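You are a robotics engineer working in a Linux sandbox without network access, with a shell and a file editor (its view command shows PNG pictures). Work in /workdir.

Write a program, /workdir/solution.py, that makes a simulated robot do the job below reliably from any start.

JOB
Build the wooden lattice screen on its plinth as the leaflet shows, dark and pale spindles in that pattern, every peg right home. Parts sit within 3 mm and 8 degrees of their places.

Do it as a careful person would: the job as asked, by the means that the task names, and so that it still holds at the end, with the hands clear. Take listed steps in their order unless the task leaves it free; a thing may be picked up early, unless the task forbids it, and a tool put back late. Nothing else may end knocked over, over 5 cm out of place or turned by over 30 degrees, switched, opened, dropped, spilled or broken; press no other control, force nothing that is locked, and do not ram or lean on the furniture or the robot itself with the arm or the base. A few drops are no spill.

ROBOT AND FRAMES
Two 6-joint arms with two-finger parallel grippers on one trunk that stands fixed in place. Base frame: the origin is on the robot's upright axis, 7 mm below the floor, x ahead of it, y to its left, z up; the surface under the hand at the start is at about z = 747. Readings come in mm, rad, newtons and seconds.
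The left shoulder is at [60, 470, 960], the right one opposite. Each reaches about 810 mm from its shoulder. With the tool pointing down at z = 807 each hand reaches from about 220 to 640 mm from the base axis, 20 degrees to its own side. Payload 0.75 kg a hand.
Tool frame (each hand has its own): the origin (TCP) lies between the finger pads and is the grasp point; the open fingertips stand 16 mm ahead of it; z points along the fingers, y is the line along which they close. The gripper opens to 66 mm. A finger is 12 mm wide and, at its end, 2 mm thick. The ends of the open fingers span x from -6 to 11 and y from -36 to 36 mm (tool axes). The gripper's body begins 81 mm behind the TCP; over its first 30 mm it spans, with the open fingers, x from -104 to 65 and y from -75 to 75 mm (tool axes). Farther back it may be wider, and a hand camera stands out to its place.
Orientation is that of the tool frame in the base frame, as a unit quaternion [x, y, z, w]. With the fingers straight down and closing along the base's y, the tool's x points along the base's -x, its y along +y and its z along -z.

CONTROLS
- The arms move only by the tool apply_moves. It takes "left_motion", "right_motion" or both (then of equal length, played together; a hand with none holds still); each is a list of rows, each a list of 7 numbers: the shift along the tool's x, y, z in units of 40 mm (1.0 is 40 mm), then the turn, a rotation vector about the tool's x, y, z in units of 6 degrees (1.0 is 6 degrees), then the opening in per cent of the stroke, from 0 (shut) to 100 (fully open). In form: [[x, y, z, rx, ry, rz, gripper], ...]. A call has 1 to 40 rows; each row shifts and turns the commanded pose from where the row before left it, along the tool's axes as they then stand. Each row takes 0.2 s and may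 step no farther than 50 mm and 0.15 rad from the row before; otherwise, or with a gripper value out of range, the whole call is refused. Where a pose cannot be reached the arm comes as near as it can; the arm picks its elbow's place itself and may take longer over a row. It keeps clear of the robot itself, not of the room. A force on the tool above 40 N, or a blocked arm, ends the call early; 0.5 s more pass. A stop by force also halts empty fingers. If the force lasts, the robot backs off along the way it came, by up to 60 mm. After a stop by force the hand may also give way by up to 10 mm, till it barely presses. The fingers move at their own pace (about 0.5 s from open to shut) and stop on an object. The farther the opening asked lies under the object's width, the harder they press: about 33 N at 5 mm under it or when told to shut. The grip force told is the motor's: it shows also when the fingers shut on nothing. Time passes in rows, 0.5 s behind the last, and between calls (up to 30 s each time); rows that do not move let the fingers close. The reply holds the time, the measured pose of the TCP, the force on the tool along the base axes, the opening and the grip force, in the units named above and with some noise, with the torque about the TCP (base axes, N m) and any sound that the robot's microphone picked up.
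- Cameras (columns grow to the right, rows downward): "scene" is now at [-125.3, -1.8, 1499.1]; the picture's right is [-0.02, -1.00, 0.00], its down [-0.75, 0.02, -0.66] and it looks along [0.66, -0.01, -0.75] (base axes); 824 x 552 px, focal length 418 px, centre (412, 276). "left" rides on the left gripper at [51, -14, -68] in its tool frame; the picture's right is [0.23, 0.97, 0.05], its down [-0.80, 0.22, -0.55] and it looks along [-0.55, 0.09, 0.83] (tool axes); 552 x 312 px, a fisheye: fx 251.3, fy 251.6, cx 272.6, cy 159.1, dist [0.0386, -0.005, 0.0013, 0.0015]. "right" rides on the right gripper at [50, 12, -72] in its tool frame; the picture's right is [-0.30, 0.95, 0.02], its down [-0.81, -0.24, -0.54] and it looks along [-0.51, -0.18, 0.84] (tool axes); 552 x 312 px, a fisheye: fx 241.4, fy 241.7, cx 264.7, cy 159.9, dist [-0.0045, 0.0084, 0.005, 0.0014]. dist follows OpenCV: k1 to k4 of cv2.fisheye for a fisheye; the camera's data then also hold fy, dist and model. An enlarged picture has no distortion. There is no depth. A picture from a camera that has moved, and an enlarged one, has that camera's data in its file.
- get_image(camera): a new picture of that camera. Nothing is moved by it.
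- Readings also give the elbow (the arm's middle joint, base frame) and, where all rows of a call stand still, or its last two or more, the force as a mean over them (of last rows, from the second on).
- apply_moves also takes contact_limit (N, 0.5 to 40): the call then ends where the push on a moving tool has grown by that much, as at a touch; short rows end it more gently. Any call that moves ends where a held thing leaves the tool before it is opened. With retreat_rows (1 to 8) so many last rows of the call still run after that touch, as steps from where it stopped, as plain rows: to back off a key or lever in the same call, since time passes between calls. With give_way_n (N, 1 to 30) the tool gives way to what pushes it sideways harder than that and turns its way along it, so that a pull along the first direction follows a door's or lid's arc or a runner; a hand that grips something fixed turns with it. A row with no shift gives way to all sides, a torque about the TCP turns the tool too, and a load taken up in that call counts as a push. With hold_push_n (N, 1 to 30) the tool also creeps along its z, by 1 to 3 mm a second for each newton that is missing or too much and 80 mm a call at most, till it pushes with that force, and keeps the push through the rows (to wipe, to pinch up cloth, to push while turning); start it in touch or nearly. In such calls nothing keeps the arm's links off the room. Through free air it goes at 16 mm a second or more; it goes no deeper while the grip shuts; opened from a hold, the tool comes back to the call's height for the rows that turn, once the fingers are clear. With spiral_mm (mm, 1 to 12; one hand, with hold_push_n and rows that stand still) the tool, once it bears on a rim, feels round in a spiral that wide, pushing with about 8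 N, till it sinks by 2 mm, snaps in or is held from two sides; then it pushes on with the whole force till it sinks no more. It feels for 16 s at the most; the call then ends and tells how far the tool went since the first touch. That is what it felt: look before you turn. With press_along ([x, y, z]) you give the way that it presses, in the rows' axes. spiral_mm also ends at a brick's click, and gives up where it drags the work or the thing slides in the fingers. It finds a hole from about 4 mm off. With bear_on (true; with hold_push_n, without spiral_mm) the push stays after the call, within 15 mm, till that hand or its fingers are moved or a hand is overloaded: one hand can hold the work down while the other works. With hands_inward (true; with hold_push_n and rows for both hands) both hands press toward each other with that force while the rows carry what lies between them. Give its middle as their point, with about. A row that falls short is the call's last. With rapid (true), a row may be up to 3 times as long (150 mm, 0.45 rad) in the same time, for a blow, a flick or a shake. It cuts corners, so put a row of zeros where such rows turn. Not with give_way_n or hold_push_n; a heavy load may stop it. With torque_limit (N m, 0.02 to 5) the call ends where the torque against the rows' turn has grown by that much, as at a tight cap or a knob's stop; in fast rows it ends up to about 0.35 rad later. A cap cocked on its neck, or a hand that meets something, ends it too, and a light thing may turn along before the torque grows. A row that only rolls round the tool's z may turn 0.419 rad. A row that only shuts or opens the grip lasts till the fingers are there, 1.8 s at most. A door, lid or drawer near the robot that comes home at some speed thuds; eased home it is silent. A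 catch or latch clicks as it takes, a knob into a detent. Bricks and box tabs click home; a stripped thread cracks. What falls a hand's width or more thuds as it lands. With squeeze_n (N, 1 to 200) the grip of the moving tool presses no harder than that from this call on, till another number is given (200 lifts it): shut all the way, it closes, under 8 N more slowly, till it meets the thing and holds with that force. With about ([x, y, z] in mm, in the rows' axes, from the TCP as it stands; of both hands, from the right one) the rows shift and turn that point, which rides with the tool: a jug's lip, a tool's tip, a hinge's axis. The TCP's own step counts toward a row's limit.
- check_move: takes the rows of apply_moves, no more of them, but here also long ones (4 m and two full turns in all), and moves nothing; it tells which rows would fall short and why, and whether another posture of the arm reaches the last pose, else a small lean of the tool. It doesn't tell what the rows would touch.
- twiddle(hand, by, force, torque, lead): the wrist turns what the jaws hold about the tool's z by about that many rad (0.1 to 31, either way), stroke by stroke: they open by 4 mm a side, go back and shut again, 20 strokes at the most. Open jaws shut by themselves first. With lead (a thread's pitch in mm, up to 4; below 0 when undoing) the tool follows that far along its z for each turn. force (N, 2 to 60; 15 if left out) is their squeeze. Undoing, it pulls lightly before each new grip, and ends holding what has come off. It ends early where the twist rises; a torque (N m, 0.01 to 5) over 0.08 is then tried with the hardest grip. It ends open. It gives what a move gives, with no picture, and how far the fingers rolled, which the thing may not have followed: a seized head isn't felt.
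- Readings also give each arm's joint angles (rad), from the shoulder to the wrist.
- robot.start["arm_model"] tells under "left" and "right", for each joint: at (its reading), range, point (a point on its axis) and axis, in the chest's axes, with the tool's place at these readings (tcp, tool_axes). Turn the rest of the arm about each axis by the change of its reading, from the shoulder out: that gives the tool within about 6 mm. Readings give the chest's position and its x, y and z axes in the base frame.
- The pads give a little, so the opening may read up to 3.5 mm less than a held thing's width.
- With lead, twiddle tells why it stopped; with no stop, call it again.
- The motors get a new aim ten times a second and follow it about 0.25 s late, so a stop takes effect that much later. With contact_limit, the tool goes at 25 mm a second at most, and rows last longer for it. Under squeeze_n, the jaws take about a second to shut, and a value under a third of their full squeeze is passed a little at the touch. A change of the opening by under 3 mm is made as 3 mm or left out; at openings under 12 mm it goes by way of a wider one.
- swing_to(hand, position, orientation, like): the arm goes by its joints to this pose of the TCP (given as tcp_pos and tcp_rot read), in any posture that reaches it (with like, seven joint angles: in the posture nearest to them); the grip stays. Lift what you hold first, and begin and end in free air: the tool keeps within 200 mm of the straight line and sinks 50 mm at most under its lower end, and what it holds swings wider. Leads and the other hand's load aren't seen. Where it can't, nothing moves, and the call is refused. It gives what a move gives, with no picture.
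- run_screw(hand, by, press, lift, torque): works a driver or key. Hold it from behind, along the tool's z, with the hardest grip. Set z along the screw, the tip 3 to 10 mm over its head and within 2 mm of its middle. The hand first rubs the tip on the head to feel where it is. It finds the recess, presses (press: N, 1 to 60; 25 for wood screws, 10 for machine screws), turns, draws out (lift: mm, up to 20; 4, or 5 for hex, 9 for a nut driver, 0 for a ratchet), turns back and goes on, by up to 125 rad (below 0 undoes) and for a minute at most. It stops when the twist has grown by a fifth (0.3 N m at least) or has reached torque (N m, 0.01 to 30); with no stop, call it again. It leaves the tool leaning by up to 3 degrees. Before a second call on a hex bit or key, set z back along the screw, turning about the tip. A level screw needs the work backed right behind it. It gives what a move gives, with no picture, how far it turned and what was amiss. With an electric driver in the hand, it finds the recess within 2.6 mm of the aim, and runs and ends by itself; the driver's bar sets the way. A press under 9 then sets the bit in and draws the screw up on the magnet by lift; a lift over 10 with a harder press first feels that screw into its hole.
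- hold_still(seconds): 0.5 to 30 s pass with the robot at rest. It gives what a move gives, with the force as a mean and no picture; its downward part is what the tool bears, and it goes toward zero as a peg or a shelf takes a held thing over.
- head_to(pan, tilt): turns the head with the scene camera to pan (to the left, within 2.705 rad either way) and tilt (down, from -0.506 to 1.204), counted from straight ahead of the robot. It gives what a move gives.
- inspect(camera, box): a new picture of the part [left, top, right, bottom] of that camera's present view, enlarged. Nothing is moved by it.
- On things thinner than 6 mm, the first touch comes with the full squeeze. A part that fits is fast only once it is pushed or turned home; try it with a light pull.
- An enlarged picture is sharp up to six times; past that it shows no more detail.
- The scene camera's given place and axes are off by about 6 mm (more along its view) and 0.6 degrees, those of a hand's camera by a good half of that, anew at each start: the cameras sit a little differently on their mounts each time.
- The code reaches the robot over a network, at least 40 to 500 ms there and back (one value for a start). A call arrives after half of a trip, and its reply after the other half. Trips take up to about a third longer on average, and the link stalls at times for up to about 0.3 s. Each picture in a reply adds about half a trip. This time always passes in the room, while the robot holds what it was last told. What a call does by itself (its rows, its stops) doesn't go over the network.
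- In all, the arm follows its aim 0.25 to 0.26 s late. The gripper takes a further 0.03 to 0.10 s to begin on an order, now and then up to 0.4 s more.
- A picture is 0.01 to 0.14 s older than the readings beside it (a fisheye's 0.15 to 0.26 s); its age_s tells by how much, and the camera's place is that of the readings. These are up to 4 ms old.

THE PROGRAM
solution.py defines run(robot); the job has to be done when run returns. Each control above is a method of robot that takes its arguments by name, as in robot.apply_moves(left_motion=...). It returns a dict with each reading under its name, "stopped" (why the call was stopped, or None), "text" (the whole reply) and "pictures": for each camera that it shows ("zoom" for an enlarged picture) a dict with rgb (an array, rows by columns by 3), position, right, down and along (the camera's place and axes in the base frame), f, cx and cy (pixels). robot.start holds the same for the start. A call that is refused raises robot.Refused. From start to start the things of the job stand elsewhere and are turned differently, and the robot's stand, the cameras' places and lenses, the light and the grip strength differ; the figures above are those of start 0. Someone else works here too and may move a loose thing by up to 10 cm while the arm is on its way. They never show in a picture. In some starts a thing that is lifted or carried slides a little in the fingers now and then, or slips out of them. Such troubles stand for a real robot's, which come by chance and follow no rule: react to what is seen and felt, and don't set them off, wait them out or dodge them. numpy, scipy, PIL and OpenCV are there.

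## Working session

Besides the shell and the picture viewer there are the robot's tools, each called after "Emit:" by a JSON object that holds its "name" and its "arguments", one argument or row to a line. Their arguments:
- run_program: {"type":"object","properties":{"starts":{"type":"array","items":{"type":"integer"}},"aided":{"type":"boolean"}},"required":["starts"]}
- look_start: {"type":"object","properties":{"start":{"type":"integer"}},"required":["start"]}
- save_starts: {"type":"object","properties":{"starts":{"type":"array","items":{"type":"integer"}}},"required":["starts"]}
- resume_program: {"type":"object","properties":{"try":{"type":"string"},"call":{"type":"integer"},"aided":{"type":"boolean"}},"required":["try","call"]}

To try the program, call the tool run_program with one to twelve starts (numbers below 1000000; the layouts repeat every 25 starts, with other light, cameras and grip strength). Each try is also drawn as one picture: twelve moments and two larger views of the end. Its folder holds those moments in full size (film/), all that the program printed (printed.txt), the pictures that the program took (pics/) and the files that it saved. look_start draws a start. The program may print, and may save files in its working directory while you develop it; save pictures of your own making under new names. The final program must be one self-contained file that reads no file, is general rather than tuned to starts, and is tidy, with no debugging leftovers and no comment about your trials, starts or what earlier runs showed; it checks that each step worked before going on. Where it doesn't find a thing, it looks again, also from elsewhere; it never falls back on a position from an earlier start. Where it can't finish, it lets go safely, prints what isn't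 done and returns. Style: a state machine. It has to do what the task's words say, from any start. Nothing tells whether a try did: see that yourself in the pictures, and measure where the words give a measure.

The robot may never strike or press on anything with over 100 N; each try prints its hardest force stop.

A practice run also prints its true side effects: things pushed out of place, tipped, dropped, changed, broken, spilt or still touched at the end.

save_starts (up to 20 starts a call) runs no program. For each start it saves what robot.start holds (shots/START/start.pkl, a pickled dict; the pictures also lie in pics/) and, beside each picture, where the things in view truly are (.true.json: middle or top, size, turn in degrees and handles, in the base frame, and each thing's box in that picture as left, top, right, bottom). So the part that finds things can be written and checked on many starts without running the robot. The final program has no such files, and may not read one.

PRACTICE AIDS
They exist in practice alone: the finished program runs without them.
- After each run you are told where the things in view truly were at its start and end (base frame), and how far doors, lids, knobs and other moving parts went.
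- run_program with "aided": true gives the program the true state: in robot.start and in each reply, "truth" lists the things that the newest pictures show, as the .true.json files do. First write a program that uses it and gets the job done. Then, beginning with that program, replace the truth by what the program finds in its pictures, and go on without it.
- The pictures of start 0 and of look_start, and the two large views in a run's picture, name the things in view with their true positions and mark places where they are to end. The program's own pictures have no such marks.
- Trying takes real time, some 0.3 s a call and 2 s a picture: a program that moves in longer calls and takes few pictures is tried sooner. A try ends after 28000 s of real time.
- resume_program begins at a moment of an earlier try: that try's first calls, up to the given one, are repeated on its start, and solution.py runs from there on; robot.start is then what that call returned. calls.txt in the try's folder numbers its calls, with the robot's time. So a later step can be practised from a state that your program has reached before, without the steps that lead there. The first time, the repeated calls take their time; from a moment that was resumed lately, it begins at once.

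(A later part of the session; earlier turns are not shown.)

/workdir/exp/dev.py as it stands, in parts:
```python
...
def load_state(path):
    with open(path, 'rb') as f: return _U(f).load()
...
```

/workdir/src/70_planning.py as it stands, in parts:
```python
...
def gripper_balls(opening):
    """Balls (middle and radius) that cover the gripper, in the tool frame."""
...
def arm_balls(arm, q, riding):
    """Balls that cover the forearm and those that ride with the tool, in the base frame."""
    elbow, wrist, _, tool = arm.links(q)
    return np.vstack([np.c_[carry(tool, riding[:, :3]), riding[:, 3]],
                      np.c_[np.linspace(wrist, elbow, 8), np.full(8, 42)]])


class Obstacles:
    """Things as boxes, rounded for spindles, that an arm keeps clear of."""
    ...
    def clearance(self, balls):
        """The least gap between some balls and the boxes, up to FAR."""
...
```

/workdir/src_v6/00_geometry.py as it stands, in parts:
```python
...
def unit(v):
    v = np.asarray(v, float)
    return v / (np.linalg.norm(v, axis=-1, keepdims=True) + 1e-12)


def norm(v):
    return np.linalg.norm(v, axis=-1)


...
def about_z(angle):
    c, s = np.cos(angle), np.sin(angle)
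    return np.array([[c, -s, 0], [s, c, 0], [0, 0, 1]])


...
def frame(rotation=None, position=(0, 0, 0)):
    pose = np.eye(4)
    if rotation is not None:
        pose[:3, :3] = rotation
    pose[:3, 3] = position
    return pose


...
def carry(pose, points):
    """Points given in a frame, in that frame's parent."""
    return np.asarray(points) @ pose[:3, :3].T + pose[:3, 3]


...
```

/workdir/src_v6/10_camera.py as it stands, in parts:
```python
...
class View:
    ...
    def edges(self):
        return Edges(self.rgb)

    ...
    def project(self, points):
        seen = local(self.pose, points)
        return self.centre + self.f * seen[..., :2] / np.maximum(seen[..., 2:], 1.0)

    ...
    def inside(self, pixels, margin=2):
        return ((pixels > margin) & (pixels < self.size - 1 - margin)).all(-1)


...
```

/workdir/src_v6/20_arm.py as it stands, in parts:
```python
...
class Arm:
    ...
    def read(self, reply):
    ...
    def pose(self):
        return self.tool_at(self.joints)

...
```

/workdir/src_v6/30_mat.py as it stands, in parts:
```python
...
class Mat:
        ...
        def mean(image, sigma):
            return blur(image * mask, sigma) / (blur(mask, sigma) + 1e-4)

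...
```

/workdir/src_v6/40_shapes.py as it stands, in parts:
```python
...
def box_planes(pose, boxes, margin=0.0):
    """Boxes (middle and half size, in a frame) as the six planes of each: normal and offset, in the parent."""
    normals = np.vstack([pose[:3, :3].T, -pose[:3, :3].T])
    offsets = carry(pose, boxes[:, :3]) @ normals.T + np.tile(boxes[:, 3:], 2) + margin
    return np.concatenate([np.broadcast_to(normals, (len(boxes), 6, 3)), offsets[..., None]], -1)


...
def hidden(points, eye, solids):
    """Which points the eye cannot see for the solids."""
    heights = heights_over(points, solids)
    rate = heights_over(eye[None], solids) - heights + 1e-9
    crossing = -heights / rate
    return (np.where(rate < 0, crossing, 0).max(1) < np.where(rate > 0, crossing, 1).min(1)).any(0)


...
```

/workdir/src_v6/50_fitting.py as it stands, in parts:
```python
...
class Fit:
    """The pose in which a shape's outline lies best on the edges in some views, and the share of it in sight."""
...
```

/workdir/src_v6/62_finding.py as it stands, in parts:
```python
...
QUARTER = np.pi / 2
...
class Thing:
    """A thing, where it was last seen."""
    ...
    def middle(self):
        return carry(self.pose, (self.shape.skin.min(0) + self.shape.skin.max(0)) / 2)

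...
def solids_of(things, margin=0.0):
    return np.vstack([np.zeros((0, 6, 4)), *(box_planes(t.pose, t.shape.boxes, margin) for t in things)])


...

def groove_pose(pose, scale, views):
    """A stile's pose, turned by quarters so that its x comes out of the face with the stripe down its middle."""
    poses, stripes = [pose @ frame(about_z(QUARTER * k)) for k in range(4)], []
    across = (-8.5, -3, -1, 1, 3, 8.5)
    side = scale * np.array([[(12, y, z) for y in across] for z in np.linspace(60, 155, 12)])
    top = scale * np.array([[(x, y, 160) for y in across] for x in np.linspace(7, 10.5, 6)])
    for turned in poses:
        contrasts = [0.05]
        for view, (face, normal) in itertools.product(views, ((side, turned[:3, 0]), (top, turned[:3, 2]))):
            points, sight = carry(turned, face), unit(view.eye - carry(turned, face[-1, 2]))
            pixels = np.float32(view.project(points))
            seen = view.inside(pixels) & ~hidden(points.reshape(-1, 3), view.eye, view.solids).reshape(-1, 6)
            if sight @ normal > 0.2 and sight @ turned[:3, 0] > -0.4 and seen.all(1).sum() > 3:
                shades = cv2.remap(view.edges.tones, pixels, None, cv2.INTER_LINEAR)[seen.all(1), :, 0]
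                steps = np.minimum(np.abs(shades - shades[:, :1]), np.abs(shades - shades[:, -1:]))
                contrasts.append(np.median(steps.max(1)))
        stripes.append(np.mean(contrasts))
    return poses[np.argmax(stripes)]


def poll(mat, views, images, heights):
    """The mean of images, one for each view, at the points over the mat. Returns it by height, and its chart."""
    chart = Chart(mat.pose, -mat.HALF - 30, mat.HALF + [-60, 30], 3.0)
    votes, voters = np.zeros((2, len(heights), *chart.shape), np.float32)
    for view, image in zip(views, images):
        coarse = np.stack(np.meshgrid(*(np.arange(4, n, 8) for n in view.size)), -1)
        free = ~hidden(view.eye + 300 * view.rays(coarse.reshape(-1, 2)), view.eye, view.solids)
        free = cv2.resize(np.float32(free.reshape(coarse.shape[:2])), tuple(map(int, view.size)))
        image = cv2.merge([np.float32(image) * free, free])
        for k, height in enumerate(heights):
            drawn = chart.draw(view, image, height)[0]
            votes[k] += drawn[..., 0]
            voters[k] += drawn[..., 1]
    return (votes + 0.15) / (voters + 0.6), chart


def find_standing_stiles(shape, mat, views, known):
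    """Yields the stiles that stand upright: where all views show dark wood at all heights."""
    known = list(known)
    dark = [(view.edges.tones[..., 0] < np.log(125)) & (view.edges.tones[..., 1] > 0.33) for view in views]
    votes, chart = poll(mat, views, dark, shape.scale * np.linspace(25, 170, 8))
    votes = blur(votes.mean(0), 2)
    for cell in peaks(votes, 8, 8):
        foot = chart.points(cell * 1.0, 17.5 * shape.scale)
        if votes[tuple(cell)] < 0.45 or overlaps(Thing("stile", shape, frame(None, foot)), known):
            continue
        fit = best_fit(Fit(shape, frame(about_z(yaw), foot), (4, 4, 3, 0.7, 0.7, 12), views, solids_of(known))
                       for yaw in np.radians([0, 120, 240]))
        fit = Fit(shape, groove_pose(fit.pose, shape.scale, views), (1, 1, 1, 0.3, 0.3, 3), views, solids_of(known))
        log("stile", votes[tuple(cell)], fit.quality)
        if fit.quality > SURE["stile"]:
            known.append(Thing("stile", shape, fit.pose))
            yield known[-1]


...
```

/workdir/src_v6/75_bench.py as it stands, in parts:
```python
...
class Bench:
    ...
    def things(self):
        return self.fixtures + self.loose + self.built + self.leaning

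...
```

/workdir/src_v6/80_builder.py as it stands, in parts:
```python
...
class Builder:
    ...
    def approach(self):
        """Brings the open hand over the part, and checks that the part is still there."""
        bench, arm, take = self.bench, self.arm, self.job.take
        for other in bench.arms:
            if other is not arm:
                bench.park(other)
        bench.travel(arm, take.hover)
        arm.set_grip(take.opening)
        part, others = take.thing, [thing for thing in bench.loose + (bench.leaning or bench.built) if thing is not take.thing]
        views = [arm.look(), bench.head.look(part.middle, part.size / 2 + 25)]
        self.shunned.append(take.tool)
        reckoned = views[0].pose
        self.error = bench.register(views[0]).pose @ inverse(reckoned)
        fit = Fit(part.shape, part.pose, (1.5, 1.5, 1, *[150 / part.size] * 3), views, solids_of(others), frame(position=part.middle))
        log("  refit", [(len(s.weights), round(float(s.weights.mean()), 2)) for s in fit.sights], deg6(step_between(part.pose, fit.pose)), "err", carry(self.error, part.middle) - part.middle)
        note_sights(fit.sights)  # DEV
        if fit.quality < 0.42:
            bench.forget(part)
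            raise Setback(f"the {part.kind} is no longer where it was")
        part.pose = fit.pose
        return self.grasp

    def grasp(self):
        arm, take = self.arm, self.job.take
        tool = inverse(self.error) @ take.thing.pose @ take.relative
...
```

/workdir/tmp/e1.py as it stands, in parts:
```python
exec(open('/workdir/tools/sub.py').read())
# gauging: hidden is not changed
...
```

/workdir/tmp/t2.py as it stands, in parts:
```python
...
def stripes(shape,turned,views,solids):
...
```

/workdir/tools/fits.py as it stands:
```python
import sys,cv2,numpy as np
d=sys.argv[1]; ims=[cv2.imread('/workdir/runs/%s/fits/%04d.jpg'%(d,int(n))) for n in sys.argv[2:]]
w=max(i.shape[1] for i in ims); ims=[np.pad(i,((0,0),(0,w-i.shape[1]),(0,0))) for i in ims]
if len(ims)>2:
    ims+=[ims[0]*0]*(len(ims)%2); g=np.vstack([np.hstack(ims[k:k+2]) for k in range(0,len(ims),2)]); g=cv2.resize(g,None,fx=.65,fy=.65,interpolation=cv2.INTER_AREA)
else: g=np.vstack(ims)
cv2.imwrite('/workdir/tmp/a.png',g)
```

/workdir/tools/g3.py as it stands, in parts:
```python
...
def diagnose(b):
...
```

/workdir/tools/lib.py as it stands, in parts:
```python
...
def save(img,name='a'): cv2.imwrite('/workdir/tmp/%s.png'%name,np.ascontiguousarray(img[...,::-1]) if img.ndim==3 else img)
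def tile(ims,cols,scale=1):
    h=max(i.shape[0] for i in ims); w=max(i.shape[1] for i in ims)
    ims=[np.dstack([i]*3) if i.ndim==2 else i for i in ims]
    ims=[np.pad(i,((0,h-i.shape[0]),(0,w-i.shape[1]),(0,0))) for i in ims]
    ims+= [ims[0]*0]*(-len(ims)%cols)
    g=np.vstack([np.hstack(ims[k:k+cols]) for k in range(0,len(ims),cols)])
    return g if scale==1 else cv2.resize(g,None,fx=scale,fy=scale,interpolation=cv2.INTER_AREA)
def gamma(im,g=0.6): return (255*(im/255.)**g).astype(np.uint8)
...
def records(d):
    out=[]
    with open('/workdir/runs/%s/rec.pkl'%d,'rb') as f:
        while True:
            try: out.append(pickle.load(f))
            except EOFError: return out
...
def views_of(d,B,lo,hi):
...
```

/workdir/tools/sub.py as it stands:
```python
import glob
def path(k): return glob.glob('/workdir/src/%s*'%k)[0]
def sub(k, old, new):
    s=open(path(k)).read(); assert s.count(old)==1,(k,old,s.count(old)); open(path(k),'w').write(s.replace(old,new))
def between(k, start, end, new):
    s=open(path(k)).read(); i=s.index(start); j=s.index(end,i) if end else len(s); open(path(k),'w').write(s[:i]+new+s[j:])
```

```bash
cd /workdir && cat > tmp/t3.py <<'E'
__name__='x'
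exec(open('tmp/t2.py').read())
R=[]
for name,t,V,S,ok in D:
    if name=='A29' and not ok: continue
    sc=np.array([sum(o[2]*(min(o[1],.7)-.35) for o in stripes(t.shape,t.pose@frame(about_z(QUARTER*k)),V,S)) for k in range(4)])
    R.append((sc[0]-sc[1:].max(),name,sc))
R.sort(key=lambda r:r[0])
for r in [r for r in R if r[1][0]=='A'][:8]+[r for r in R if r[1][0]=='S'][:5]+[r for r in R if r[1][1:]=='57']: print('%.2f'%r[0],*r[1:])
E
python3 tmp/t3.py
```

```text
0.11 A58 [ 0.   -0.11 -0.69 -0.28]
0.19 A32 [ 0.   -0.19 -0.23 -0.28]
0.23 A33 [ 0.   -0.45 -0.47 -0.23]
0.24 A27 [ 0.   -0.42 -0.4  -0.24]
0.26 A53 [-0.03 -0.29 -0.85 -0.75]
0.29 A30 [ 0.   -0.33 -0.58 -0.29]
0.40 A47 [ 0.17 -0.22 -0.91 -0.86]
0.42 A28 [ 0.17 -0.25 -0.91 -0.81]
0.64 S11 [-0.03 -1.8  -1.26 -0.66]
0.71 S21 [ 0.5  -0.21 -1.39 -1.54]
0.91 S57 [ 0.23 -1.77 -1.   -0.68]
0.97 S20 [ 0.27 -1.88 -1.1  -0.7 ]
1.06 S45 [ 0.64 -2.13 -1.29 -0.42]
0.44 A57 [ 0.35 -0.78 -0.09 -0.31]
0.91 S57 [ 0.23 -1.77 -1.   -0.68]
3.08 S57 [ 2.63 -1.73 -0.45 -0.81]
```

```bash
cd /workdir && cat > tmp/e2.py <<'E'
exec(open('tools/sub.py').read())
between('62','def groove_pose','def poll','''def grooved(shape, pose, views, solids):
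    """How clearly the views show a groove down a stile's face and a notch in its top, on the side of its x."""
    across = (-8.5, -3, -1, 1, 3, 8.5)
    side = shape.scale * np.array([[(12.2, y, z) for y in across] for z in np.linspace(30, 155, 16)])
    top = shape.scale * np.array([[(x, y, 160.2) for y in across] for x in np.linspace(6.5, 10.5, 6)])
    solids, total = np.vstack([solids, box_planes(pose, shape.boxes[-1:], 0.3)]), 0.0
    for view, (face, normal) in itertools.product(views, ((side, pose[:3, 0]), (top, pose[:3, 2]))):
        points = carry(pose, face).reshape(-1, 3)
        pixels = np.float32(view.project(points)).reshape(-1, 6, 2)
        seen = view.inside(pixels) & ~hidden(points, view.eye, np.vstack([view.solids, solids])).reshape(-1, 6)
        rows = seen[:, ::5].any(1) & (seen[:, 1:5].sum(1) > 1)
        if unit(view.eye - points.mean(0)) @ normal > 0.15 and rows.sum() > 2:
            tones = cv2.remap(view.edges.tones, pixels, None, cv2.INTER_LINEAR)
            steps = np.where(seen[:, None, ::5], norm(tones[:, 1:5, None] - tones[:, None, ::5]), 1).min(2) * seen[:, 1:5]
            total += rows.mean() * (min(np.median(steps.max(1)[rows]), 0.7) - 0.35)
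    return total


def groove_turn(stile, views, solids, trust=0.0):
    """The quarter turns by which a stile's pose has its groove on the wrong side, as a frame."""
    turns = [frame(about_z(QUARTER * k)) for k in range(4)]
    return turns[np.argmax([grooved(stile.shape, stile.pose @ turns[k], views, solids) + trust * (k == 0) for k in range(4)])]


''')
sub('62','''        fit = Fit(shape, groove_pose(fit.pose, shape.scale, views), (1, 1, 1, 0.3, 0.3, 3), views, solids_of(known))
''','''        start = fit.pose @ groove_turn(Thing("stile", shape, fit.pose), views, solids_of(known))
        fit = Fit(shape, start, (1, 1, 1, 0.3, 0.3, 3), views, solids_of(known))
''')
sub('80','''        part.pose = fit.pose
        return self.grasp
''','''        part.pose = fit.pose
        if part.kind == "stile":
            part.pose = fit.pose @ groove_turn(part, views, solids_of(others), 0.3)
        return self.grasp if np.allclose(part.pose, fit.pose) else self.choose
''')
E
python3 tmp/e2.py; awk -F'[][ ]' '$2>=662 && $2<=752' runs/033_start29/out.txt | grep -v "trim \|route" | cut -c1-190
```

```text
[662 994s]   gauge [(77, 0.78), (34, 0.69), (51, 0.79), (97, 0.59)] shift [ 0.07 -0.12 -0.02] err [-1.51  0.45 -1.14  0.08 -0.02 -0.02] part [-0.29  0.11 -0.09 -0.02  0.16  0.04]
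[663 994s]   tongues [ 5.51 -0.49  5.43 -0.68] reviewed [5.74 1.23 5.64 1.  ]
[667 1002s]   gauge [(29, 0.77), (19, 0.54), (98, 0.68)] shift [-0.07 -0.22 -0.02] err [-0.3   0.23 -0.32  0.   -0.01 -0.02] part [ 0.39  0.03  0.28 -0.14  0.11 -0.09]
[668 1002s]   tongues [ 5.29 -0.03  5.27 -0.57] reviewed [5.74 1.23 5.64 1.  ]
[669 1004s]   stage 0.5 lip miss [ 0.02 -0.37  0.22 -0.36]
[669 1004s]   settled [ 0.38 -0.    0.41 -0.2   0.06  0.08]
[670 1006s]   stage 0.45 lip miss [-0.15 -0.91  0.06 -0.81]
[670 1006s]   settled [ 0.8  -0.31  0.33 -0.24 -0.03 -0.17]
[671 1011s]   stage 0.08 lip miss [ 0.73 -0.16  0.55 -0.25]
[672 1011s]   tongues [5.28 1.34 5.29 2.4 ] reviewed [5.74 1.23 5.64 1.  ]
[672 1011s]   turned: depths [3.74 3.84] pushed [-0.01  0.02]
[673 1013s]   trimmed [-0.35  0.26 -0.39  0.32 -0.24 -0.12]
[673 1013s]   brought [-0.48  0.15 14.12] now [-0.12 -0.1  14.51  0.64  0.93 14.5 ] out [ 0.83 -0.55]
[674 1015s]   brought [-0.74  0.3   6.12] now [ 0.03  0.05 11.89 -0.46  1.33 11.89] out [ 0.83 -0.55]
[675 1017s]   pressed [ 0.91 -0.45 11.89 -0.09  0.82 11.88]
[676 1019s]   pressed [ 0.79 -0.57 11.97 -0.35 -0.1  11.97]
[679 1020s]   gauge [(63, 0.77), (21, 0.76), (49, 0.77), (96, 0.68)] shift [ 0.09 -0.   -0.01] err [-1.19  1.13 -1.72  0.08 -0.05 -0.01] part [ 0.05 -0.2   0.29  0.15 -1.15  0.26]
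[679 1020s]   inserted [-2.34  2.02 10.54 -0.38  0.15 10.52]
[680 1022s] AGAIN 1
[683 1024s]   gauge [(70, 0.77), (21, 0.76), (60, 0.37), (97, 0.67)] shift [ 0.03  0.12 -0.02] err [-1.9  -1.86 -1.58  0.06 -0.01 -0.  ] part [-0.23  0.07  0.45 -0.14 -0.15  0.01]
[684 1025s]   brought [ 0.    0.   18.12] now [ 1.19 -1.19 18.85  0.95 -0.03 18.85] out [ 0.84 -0.55]
[687 1027s]   gauge [(79, 0.77), (20, 0.68), (53, 0.45), (98, 0.63)] shift [-0.1   0.04  0.05] err [-2.09 -1.74 -2.35  0.06 -0.05 -0.02] part [-0.5  -0.59  0.8   0.   -0.    0.17]
[695 1035s]   trimmed [-1.49  1.38 -1.69  0.32  0.29  0.27]
[695 1035s]   brought [-0.47  0.18 14.12] now [ 1.02 -1.2  15.81  0.08 -0.15 15.8 ] out [ 0.83 -0.55]
[696 1037s]   brought [-0.74  0.29  6.12] now [-0.04 -1.26  9.46 -1.03 -0.83  9.45] out [ 0.83 -0.55]
[697 1039s]   pressed [-0.24 -1.28  9.35 -1.8  -2.32  9.34]
[698 1040s]   pressed [-3.35 -2.8   7.27 -3.81 -3.99  7.27]
[699 1042s]   brought [-0.  -0.  -0.5] now [-1.74 -3.02  1.56 -1.62 -1.12  1.55] out [ 0.83 -0.55]
[702 1044s]   gauge [(57, 0.75), (17, 0.75), (45, 0.6), (98, 0.6)] shift [-0.   -0.08 -0.03] err [-1.28  0.39 -1.18 -0.08 -0.03 -0.  ] part [-0.71 -0.29 -1.49  0.04 -0.19 -0.07]
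[702 1044s]   inserted [-2.9  -0.03  2.66 -2.11  2.29  2.65]
[703 1046s] AGAIN 2
[706 1047s]   gauge [(70, 0.77), (20, 0.74), (48, 0.79), (97, 0.63)] shift [ 0.05  0.09 -0.01] err [-1.12  0.19 -1.01  0.07 -0.03 -0.02] part [ 0.29 -0.43 -0.97 -0.33  0.83  0.02]
[707 1049s]   brought [ 0.    0.   18.12] now [-1.62  0.47 16.18 -1.22  0.19 16.18] out [ 0.83 -0.55]
[710 1050s]   gauge [(65, 0.76), (18, 0.77), (46, 0.72), (89, 0.59)] shift [-0.05  0.02  0.02] err [-1.33 -0.07 -1.37  0.05 -0.02 -0.02] part [-0.02  0.06  0.13  0.03  0.23 -0.03]
[714 1055s]   trimmed [-0.45  0.49  0.18 -0.01 -0.07 -0.15]
[714 1055s]   brought [-0.47  0.18 14.12] now [-0.02 -0.31 13.94  0.22 -0.36 13.94] out [ 0.83 -0.55]
[715 1057s]   brought [-0.75  0.28  6.12] now [-0.99 -0.81  7.04 -0.34 -0.52  7.04] out [ 0.83 -0.55]
[716 1058s]   brought [-0.  -0.  -0.5] now [-1.53 -0.99  1.37 -0.34 -0.78  1.37] out [ 0.83 -0.55]
[719 1060s]   gauge [(55, 0.75), (18, 0.73), (41, 0.66), (89, 0.56)] shift [ 0.1  -0.06 -0.01] err [-1.11  0.39 -1.19  0.06 -0.04 -0.02] part [-0.06 -0.09  0.06  0.06  0.04  0.07]
[719 1060s]   inserted [-1.2  -0.2   1.48 -0.27 -0.26  1.48]
[724 1065s]   check [(88, 0.69), (92, 0.72)] [-0.57  0.11  0.89 -0.14  0.26  0.89]
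[728 1075s]     sway 0.52 [-0.87 -0.57  0.96 -0.59 -0.66  0.6 ]
[728 1075s]     review stile 0.71 0.88 [0.02 0.13 0.09 0.59 0.44 0.09]
[728 1075s]     review pale spindle 0.78 0.92 [-0.03 -0.43  0.03 -0.   -0.46  0.03]
[728 1075s]     review pale spindle 0.69 0.92 [-0.27 -0.28  0.1   0.29 -0.29  0.1 ]
[728 1075s]     review dark spindle 0.37 0.94 [2.98 0.14 0.76 3.   1.92 0.73]
[728 1075s]     review dark spindle 0.82 0.92 [ 0.29 -0.28 -0.03  0.2  -0.41 -0.03]
[728 1075s] SETBACK review parts have left their places
[736 1075s]   plinth again 0.7286078562352629 [-0.05 -0.15 -0.    0.    0.    0.05]
[738 1075s]     sway 0.52 [-0.6  -0.44  0.89 -0.63 -0.42  0.59]
[738 1075s]     review stile 0.71 0.88 [0.16 0.26 0.12 0.69 0.55 0.12]
[738 1075s]     review pale spindle 0.78 0.94 [-0.   -0.27  0.04  0.03 -0.31  0.04]
[738 1075s]     review pale spindle 0.69 0.92 [-0.2  -0.15  0.12  0.34 -0.15  0.12]
[738 1075s]     review dark spindle 0.81 0.92 [ 0.36 -0.16 -0.    0.29 -0.28 -0.  ]
[752 1098s]   again rack None 0.82 1.0
[752 1098s]   again rack None 0.84 0.75
[752 1098s]   again stile None 0.74 0.85
[752 1098s]   again rail None 0.77 1.0
[752 1098s]   again crest None 0.68 0.71
[752 1098s] missing {}
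[752 1098s] SEARCH 0 dark spindle
```

```bash
cd /workdir && cat > tmp/t1.py <<'E'
__name__='x'
exec(open('/workdir/tools/g3.py').read())
d='033_start29'
b,n=load_state('runs/%s/st/752.pkl'%d); B=b.bench; print(diagnose(b)[1])
ims=[]
for v in views_of(d,B,672,728):
    if v.owner is B.head and v.n in (672,677,681,685,700,704,717,728):
        im=gamma(cv2.resize(v.rgb,(600,402),interpolation=cv2.INTER_AREA),.7).copy(); cv2.putText(im,str(v.n),(5,20),0,.7,(255,255,0),2); ims.append(im)
save(tile(ims,3))
E
python3 tmp/t1.py
```

```text
   PLACE [505. -49. 152.] tilt 0: l(18/330) 0.4@0,85,0 0.6@0,85,0 0.7@0,52,0 | r(24/618) 0.2@0,33,0 0.2@0,40,0 0.3@0,33,0
```

View /workdir/tmp/a.png

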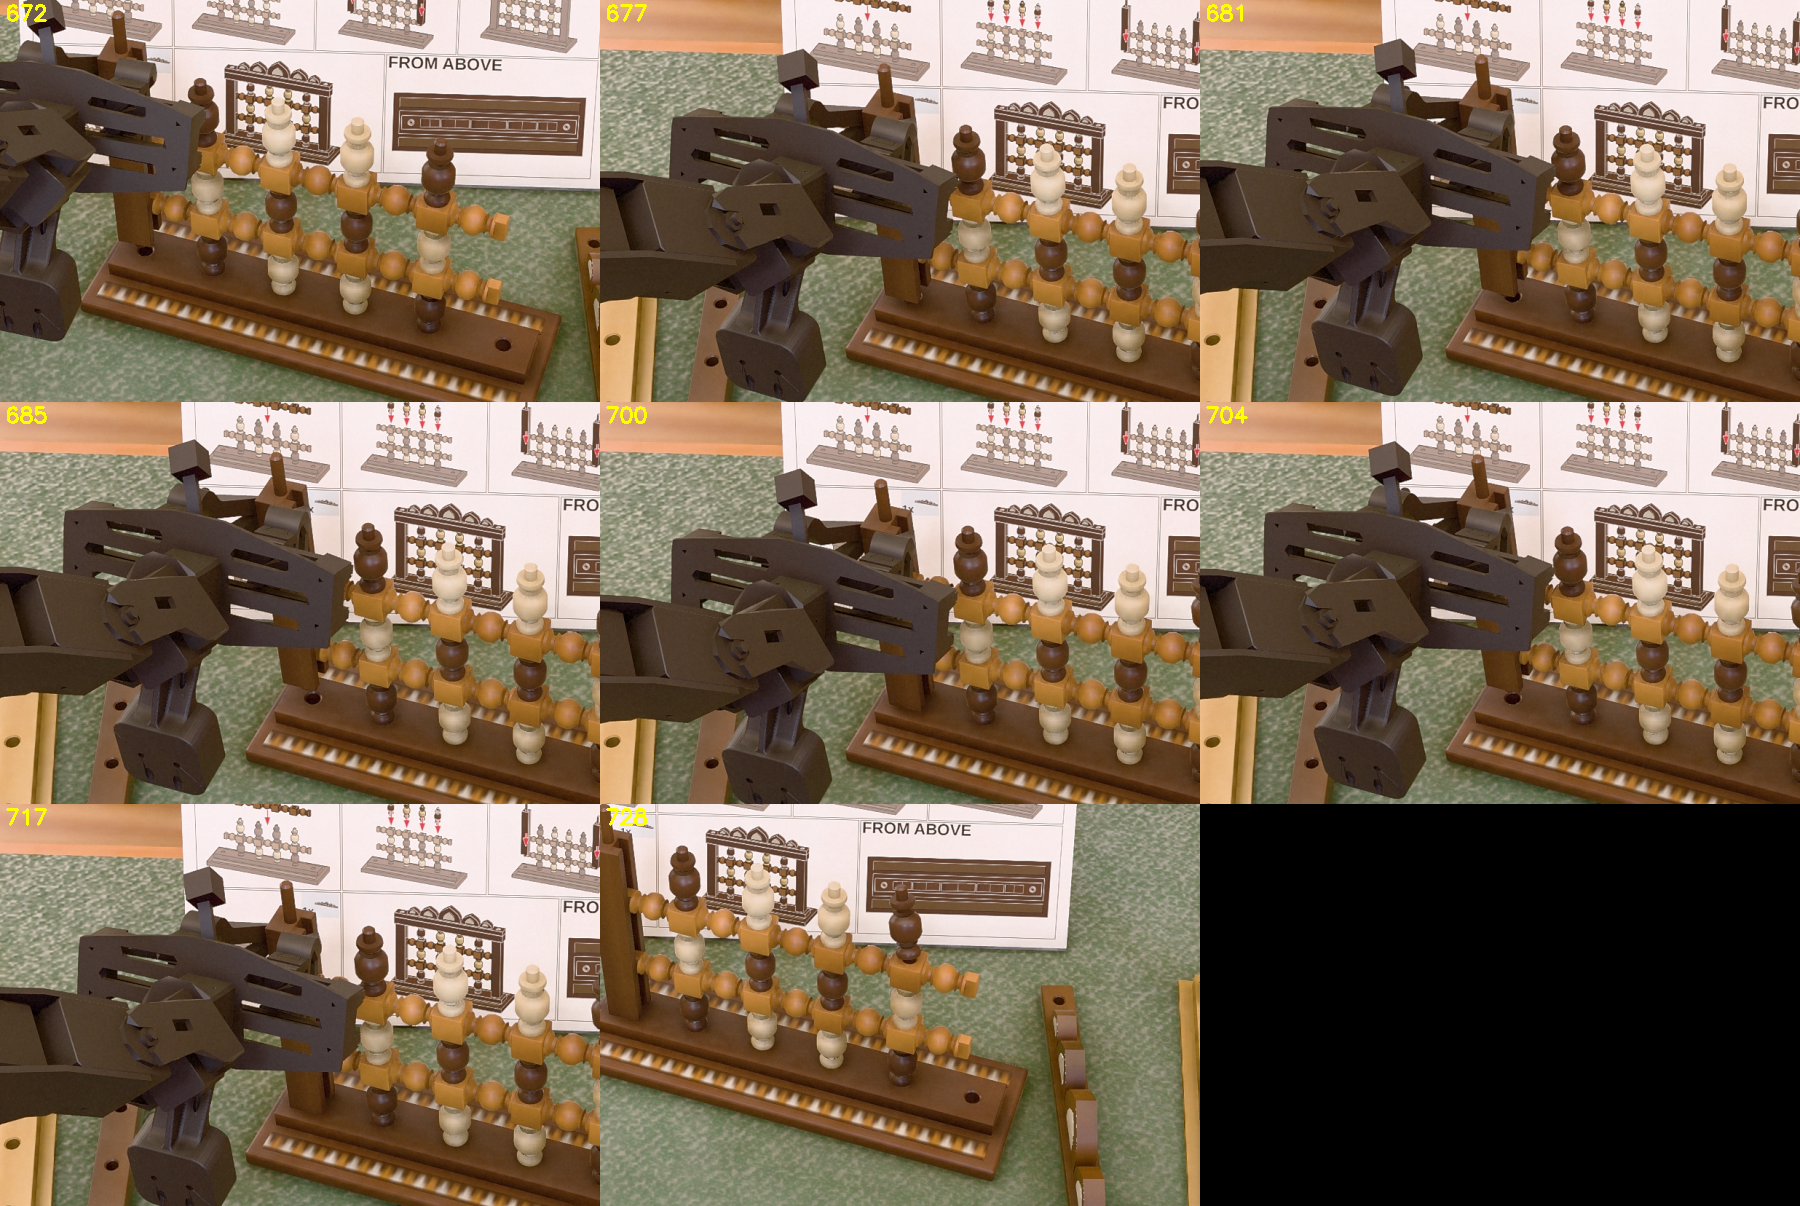

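```bash
cd /workdir && sed -n '/^def belly_guesses/,$p' src/62_finding.py; cat > tmp/t1.py <<'E'
__name__='x'
exec(open('/workdir/tools/g3.py').read())
d='033_start29'
for k in (752,791,832,991):
    b,n=load_state('runs/%s/st/%d.pkl'%(d,k)); B=b.bench; print(k,[(str(t),t.middle.round(),t.pose[:3,2].round(2),round(float(getattr(t,'quality',0)),2)) for t in B.loose if t.kind=='spindle'])
E
python3 tmp/t1.py
```

```text
def belly_guesses(shape, mat, views, known, count):
    """The points over the mat at which most views show a ball the size of a spindle's belly."""
    heights = np.arange(10, 52, 4.0)
    votes, chart = poll(mat, views, [roundness(view, 10.8 * shape.scale, mat.z + 27) for view in views], heights)
    points = np.array([chart.points(cell * 1.0, heights[votes[:, cell[0], cell[1]].argmax()])
                       for cell in peaks(votes.max(0), 8 * count, 2)])
    return points[gaps(points, solids_of(known)).min(0) > 6][:count]


def spindles_near(shape, point, views, axes, shifts):
    """Of some directions and some shifts from a point, the poses of a spindle that best suit the views."""
    score = np.zeros((len(axes), len(shifts)))
    for view in views:
        if view.inside(view.project(point), 10) and not hidden(point[None], view.eye, view.solids)[0]:
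            sight = unit(view.eye - point)
            z = axes * np.where(axes @ sight < 0, -1, 1)[:, None]
            y = unit(np.cross(z, sight))
            outlines = shape.aspects[np.round(np.degrees(np.arccos(z @ sight)) / 10).astype(int)]
            points, tangents = (outlines[..., k:k + 3] @ np.stack([np.cross(y, z), y, z], 1) for k in (0, 3))
            pixels = view.project(point + points)
            normals = (view.project(point + points + 0.1 * tangents) - pixels)[..., ::-1] * [1, -1]
            moves = np.float32(view.project(point + shifts) - view.project(point))
            u, v = (np.float32(pixels[..., k, None]) + moves[:, k] for k in (0, 1))
            score += view.edges.near(u, v, normals, 4).mean(1) / 255
            core = point + axes[:, None] * shape.scale * np.array([0, -24, -17, 17, 24])[:, None]
            tones = cv2.remap(view.edges.tones, np.float32(view.project(core)), None, cv2.INTER_LINEAR)
            score -= 0.25 * np.minimum(norm(tones[:, 1:] - tones[:, :1]), 0.8).mean(1, keepdims=True)
    for _ in range(min(len(axes), 3)):
        axis, shift = np.unravel_index(score.argmax(), score.shape)
        yield frame(about_z(heading(axes[axis])) @ about_y(np.arccos(axes[axis, 2])), point + shifts[shift])
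        score[np.abs(axes @ axes[axis]) > 0.85] = -np.inf


def tone_of(pose, views):
    """Whether the spindle at a pose is dark or pale, as against the felt in the same views."""
    shades = []
    for view in views:
        pixel, felt = view.project(pose[:3, 3]), felt_colour(log_colour(view.rgb[::6, ::6]).reshape(-1, 3))
        if felt is not None and view.inside(pixel, 6) and not hidden(pose[None, :3, 3], view.eye, view.solids)[0]:
            shades.append(np.median(log_colour(cv2.getRectSubPix(view.rgb, (11, 11), tuple(pixel)))[..., 1]) - felt[1])
    TS.append(np.median(shades))  # DEV
    return "pale" if shades and np.median(shades) > 0.04 else "dark"
TS = []  # DEV


def find_spindles(shape, mat, views, known):
    """Yields the spindles that stand, lean or lie about, the doubtful ones last."""
    known, doubtful = list(known), []
    dice = np.random.default_rng(0)
    rises, turns = 1 - np.arange(300) / 300, 2.4 * np.arange(300)
    axes = np.c_[np.sqrt(1 - rises[:, None] ** 2) * np.c_[np.cos(turns), np.sin(turns)], rises]
    searches = [(UP[None], np.c_[1.3 * dice.normal(size=(600, 2)), np.linspace(-19, 5, 600)]),
                (axes, dice.normal(size=(30, 3)) * [1.1, 1.1, 1.8])]
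    for point in belly_guesses(shape, mat, views, known, 100):
        if gaps(point[None], solids_of(known)).min() > 4:
            fit = best_fit(Fit(shape, pose, (1.5, 1.5, 1.5, 6, 6, 0), views, solids_of(known))
                           for search in searches for pose in spindles_near(shape, point, views, *search))
            found = Thing("spindle", shape, fit.pose, tone_of(fit.pose, views))
            found.quality = fit.quality; QS.append(("spindle", fit.quality, fit.share, fit.pose[:3, 3]))  # DEV
            if fit.quality > SURE["spindle"] and not overlaps(found, known):
                known.append(found)
                yield found
            elif fit.quality > SURE["spindle"] - 0.04:
                doubtful.append((fit.quality, found))
    yield from best_first(doubtful, known)
QS = []  # DEV
752 [('pale spindle', array([573., -78., 785.]), array([-0.59, -0.75,  0.3 ]), 0.59)]
791 []
832 []
991 []
```

```bash
cd /workdir
awk -F'[][ ]' '$2>=514 && $2<=600' runs/033_start27/out.txt | grep -v "trim \|route" | cut -c1-200
```

```text
[518 816s]   refit [(174, 0.7)] [-1.67  1.13 -0.11 -0.14  0.63 -0.01] err [-0.21  0.45 -1.4 ]
[520 821s]   at part [ 0.03 -0.49 -0.84 -0.18  0.06 -0.08]
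[521 822s]   shut 19.0 20.742613866728085
[530 842s]   gauge [(1093, 0.73), (319, 0.66), (112, 0.7), (144, 0.7)] shift [-0.   -0.01  0.04] err [-0.42 -0.14 -0.35 -0.14  0.01  0.11] part [ 0.9  -0.19  0.7   0.03  0.38 -0.06]
[531 844s]   brought [ 0.    0.   15.98] now [-0.85 -0.82 16.12 -0.67 -1.08 16.12] out [ 0.59 -0.81]
[534 846s]   gauge [(1054, 0.74), (346, 0.64), (117, 0.75), (129, 0.75)] shift [-0.01 -0.01  0.01] err [-0.48 -0.45 -0.44 -0.19  0.1   0.13] part [ 0.02  0.29 -0.06 -0.03  0.05  0.04]
[538 852s]   trimmed [ 0.33  0.33  1.1  -0.16 -0.05 -0.07]
[538 852s]   brought [-0.14  0.48 11.98] now [-0.47  0.15 10.88 -0.41 -0.02 10.88] out [ 0.59 -0.81]
[539 854s]   brought [-0.22  0.77  3.98] now [ 1.94  0.02 10.75  1.25  0.54 10.75] out [ 0.59 -0.81]
[540 856s]   pressed [ 4.11  2.65 10.15  3.33  3.28 10.14]
[541 857s]   pressed [8.9  6.71 9.85 8.13 7.49 9.84]
[544 859s]   gauge [(1087, 0.68), (328, 0.44), (111, 0.76)] shift [0.17 0.05 0.18] err [-0.23 -0.26  0.25  0.05 -0.01 -0.03] part [ 0.48 -0.11  0.53  0.08 -0.2  -0.13]
[544 859s]   inserted [8.91 6.54 9.91 8.15 7.3  9.9 ]
[545 861s] AGAIN 1
[548 863s]   gauge [(1103, 0.73), (320, 0.69), (111, 0.76), (22, 0.69)] shift [-0.39  0.03 -0.23] err [-0.09  0.02 -0.12 -0.17  0.07 -0.  ] part [-0.62 -0.19 -0.18 -0.18  0.17  0.34]
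[549 866s]   brought [ 0.    0.   15.98] now [-0.34  0.31 14.02 -0.19  0.36 14.02] out [ 0.59 -0.81]
[552 867s]   gauge [(1053, 0.73), (363, 0.66), (116, 0.8), (128, 0.73)] shift [-0.01 -0.02  0.04] err [-0.05 -0.09 -0.27 -0.18  0.15 -0.01] part [-0.33  0.08 -0.27  0.02 -0.01 -0.06]
[554 870s]   trimmed [ 0.21  0.41 -0.77  0.34 -0.05  0.17]
[554 870s]   brought [-0.14  0.48 11.98] now [-0.35  0.07 12.74 -0.29  0.41 12.74] out [ 0.59 -0.81]
[555 872s]   brought [-0.22  0.77  3.98] now [ 2.04 -0.92 11.33  1.34  0.04 11.32] out [ 0.59 -0.81]
[556 874s]   pressed [ 3.19  0.42 11.04  2.54  1.04 11.04]
[557 876s]   pressed [4.52 1.82 8.8  4.02 2.27 8.79]
[560 878s]   gauge [(1042, 0.69), (381, 0.65), (112, 0.76), (48, 0.69)] shift [ 0.76  0.07 -0.02] err [-0.67 -0.19  0.04 -0.16 -0.23  0.15] part [ 0.04  0.55  0.01 -0.06  0.02  0.02]
[560 878s]   inserted [3.83 1.78 9.11 2.9  2.19 9.1 ]
[561 880s] AGAIN 2
[564 882s]   gauge [(1098, 0.73), (327, 0.67), (111, 0.76), (114, 0.75)] shift [-0.71 -0.07 -0.02] err [ 0.01 -0.05 -0.28 -0.23  0.08 -0.02] part [-0.04 -0.25 -0.21 -0.01 -0.02  0.05]
[565 884s]   brought [ 0.    0.   15.98] now [ 1.79  1.15 13.3   1.94  1.   13.3 ] out [ 0.59 -0.81]
[568 886s]   gauge [(1061, 0.73), (370, 0.66), (113, 0.8), (107, 0.73)] shift [-0.02 -0.03  0.03] err [-0.21 -0.01 -0.35 -0.15  0.12  0.02] part [ 0.64 -0.3   0.45  0.05 -0.02 -0.06]
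[572 891s]   trimmed [-0.17 -0.06  0.24  0.56 -0.04 -0.14]
[572 891s]   brought [-0.14  0.48 11.98] now [ 0.03  0.53 11.74  0.07  1.1  11.74] out [ 0.59 -0.81]
[573 893s]   brought [-0.23  0.77  3.98] now [ 1.78  0.4  10.72  1.26  0.89 10.71] out [ 0.59 -0.81]
[574 895s]   pressed [ 2.46  0.95 10.51  1.93  1.22 10.51]
[575 897s]   pressed [ 2.92  1.65 10.19  2.22  1.61 10.18]
[578 899s]   gauge [(1056, 0.72), (370, 0.54), (111, 0.75), (75, 0.69)] shift [ 0.12  0.05 -0.06] err [-0.43 -0.42 -0.29 -0.18  0.05  0.15] part [ 0.32  0.08 -0.08  0.05 -0.01 -0.1 ]
[578 899s]   inserted [ 2.59  1.42 10.01  1.95  1.43 10.01]
[579 901s] AGAIN 3
[582 903s]   gauge [(1069, 0.73), (325, 0.66), (111, 0.75), (108, 0.75)] shift [-0.17  0.04  0.06] err [-0.07  0.11 -0.39 -0.22  0.09 -0.07] part [-0.3  -0.04 -0.   -0.    0.05  0.01]
[583 905s]   brought [ 0.    0.   15.98] now [ 0.36  0.17 17.82  0.53  0.16 17.82] out [ 0.59 -0.81]
[586 906s]   gauge [(1072, 0.72), (342, 0.65), (115, 0.79), (130, 0.71)] shift [-0.   -0.01  0.03] err [-0.01  0.12 -0.32 -0.2   0.14 -0.03] part [-0.13 -0.3   0.29 -0.01 -0.09  0.04]
[592 914s]   trimmed [-0.07 -0.24  0.85  0.29 -0.04 -0.18]
[592 914s]   brought [-0.14  0.48 11.98] now [-0.07  0.72 11.12 -0.03  1.01 11.12] out [ 0.59 -0.81]
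[593 916s]   brought [-0.22  0.77  3.98] now [ 3.02  0.17 10.94  2.16  0.9  10.93] out [ 0.59 -0.81]
[594 918s]   pressed [ 3.42  0.54 11.1   2.21  1.3  11.08]
[595 920s]   pressed [ 4.4   1.45 11.18  2.94  2.35 11.16]
[598 922s]   gauge [(1056, 0.71), (362, 0.47), (111, 0.77), (63, 0.59)] shift [ 0.27  0.1  -0.06] err [-0.3  -0.66 -0.34 -0.15  0.03  0.21] part [ 0.45 -0.14 -0.14 -0.03  0.02  0.07]
[598 922s]   inserted [ 3.73  0.92 10.84  2.09  1.74 10.81]
[599 924s] AGAIN 4
```

```bash
cd /workdir && grep JOB runs/033_start27/out.txt | sed -n '12,17p' | cut -c1-230; python3 tools/fits.py 033_start27 552 578; cat > tmp/t1.py <<'E'
exec(open('/workdir/tools/lib.py').read())
d='033_start27'
b,n=load_state('runs/%s/st/561.pkl'%d); B=b.bench; arm=b.arm
for n,name,kw,r in records(d):
    if n in(555,573,593) and name=='apply_moves':
        arm.read(r); G=gripper_balls(19); balls=arm_balls(arm,arm.joints,G)
        c=sorted((round(float(Obstacles([t]).clearance(balls)),1),i,str(t)) for i,t in enumerate(B.things))[:3]
        O=Obstacles([B.things[c[0][1]]]); k=np.argmin([O.clearance(x[None]) for x in balls])
        print(n,c,G[k] if k<len(G) else k,arm.joints,arm.force,r[arm.side+'_moment'])
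E
python3 tmp/t1.py
```

```text
[475 746s] JOB 12 dark spindle right cost 2.0 ((0, 0, 0), 70, 0, 0, 0) from [ 310.02 -343.05  759.65] to [ 474.68 -211.25  912.79]  [ 0.53  0.45  2.1  -0.1   0.94 -0.16] [ 0.6   0.24  2.32  0.17 -0.64 -0.1 ]
[509 793s] JOB 13 pale spindle left cost 4.0 ((0, 0, 0), 60, 0, 0, 0) from [493.39 232.08 787.3 ] to [ 477.75 -107.54  912.79]  [ 0.23  0.64  2.08 -1.07 -0.8   0.42] [ 0.79  0.89  0.95  1.05  0.63 -1.31]
[668 1014s] JOB 13 pale spindle left cost 3.1 ((0, 0, 0), 24, 0, 0, 0) from [328.43 252.71 779.43] to [384.87  -5.61 778.53] VIA [ 0.48  0.28  2.33  0.9   0.44 -1.79] [ 0.98  0.74  1.43 -0.03  0.55  0.05]
[696 1068s] JOB 13 pale spindle right cost 0.5 ((0, 0, 0), 24, 0, 0, 0) from [384.56  -5.44 779.45] to [ 477.47 -107.75  912.79]  [ 0.96  0.71  1.49  0.01  0.52 -0.03] [ 0.66  0.47  1.42  0.19  0.86 -0.45]
[730 1112s] JOB 14 pale spindle left cost 3.2 ((0, 0, 0), 24, 0, 0, 0) from [566.06 180.15 783.53] to [384.87  -5.61 778.53] VIA [ 0.52  0.75  1.4  -0.    0.57 -0.  ] [ 0.98  0.74  1.43 -0.03  0.55  0.05]
[752 1146s] JOB 14 pale spindle right cost 0.5 ((0, 0, 0), 24, 0, 0, 0) from [384.05  -6.53 779.44] to [ 475.9  -159.16  912.79]  [ 0.96  0.71  1.5   0.01  0.51 -0.02] [ 0.55  0.4   1.54  0.32  0.89 -0.81]
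555 [(3.2, 23, 'dark spindle'), (16.1, 22, 'bar'), (32.0, 0, 'fixture')] [ 12.88  26.05 -44.    10.46] [ 0.79  0.87  0.97  1.08  0.61 -1.33] [ 2.8 -2.2  6.1] [0.33, 0.12, -0.3]
573 [(3.2, 23, 'dark spindle'), (16.1, 22, 'bar'), (32.0, 0, 'fixture')] [ 12.88  26.05 -44.    10.46] [ 0.79  0.87  0.97  1.07  0.62 -1.32] [-7.7  9.1  8. ] [0.38, 0.1, -0.36]
593 [(4.1, 23, 'dark spindle'), (16.1, 22, 'bar'), (32.0, 0, 'fixture')] [ 12.88  26.05 -44.    10.46] [ 0.79  0.87  0.97  1.07  0.62 -1.33] [-4.8  7.   8.4] [0.41, 0.25, -0.32]
```

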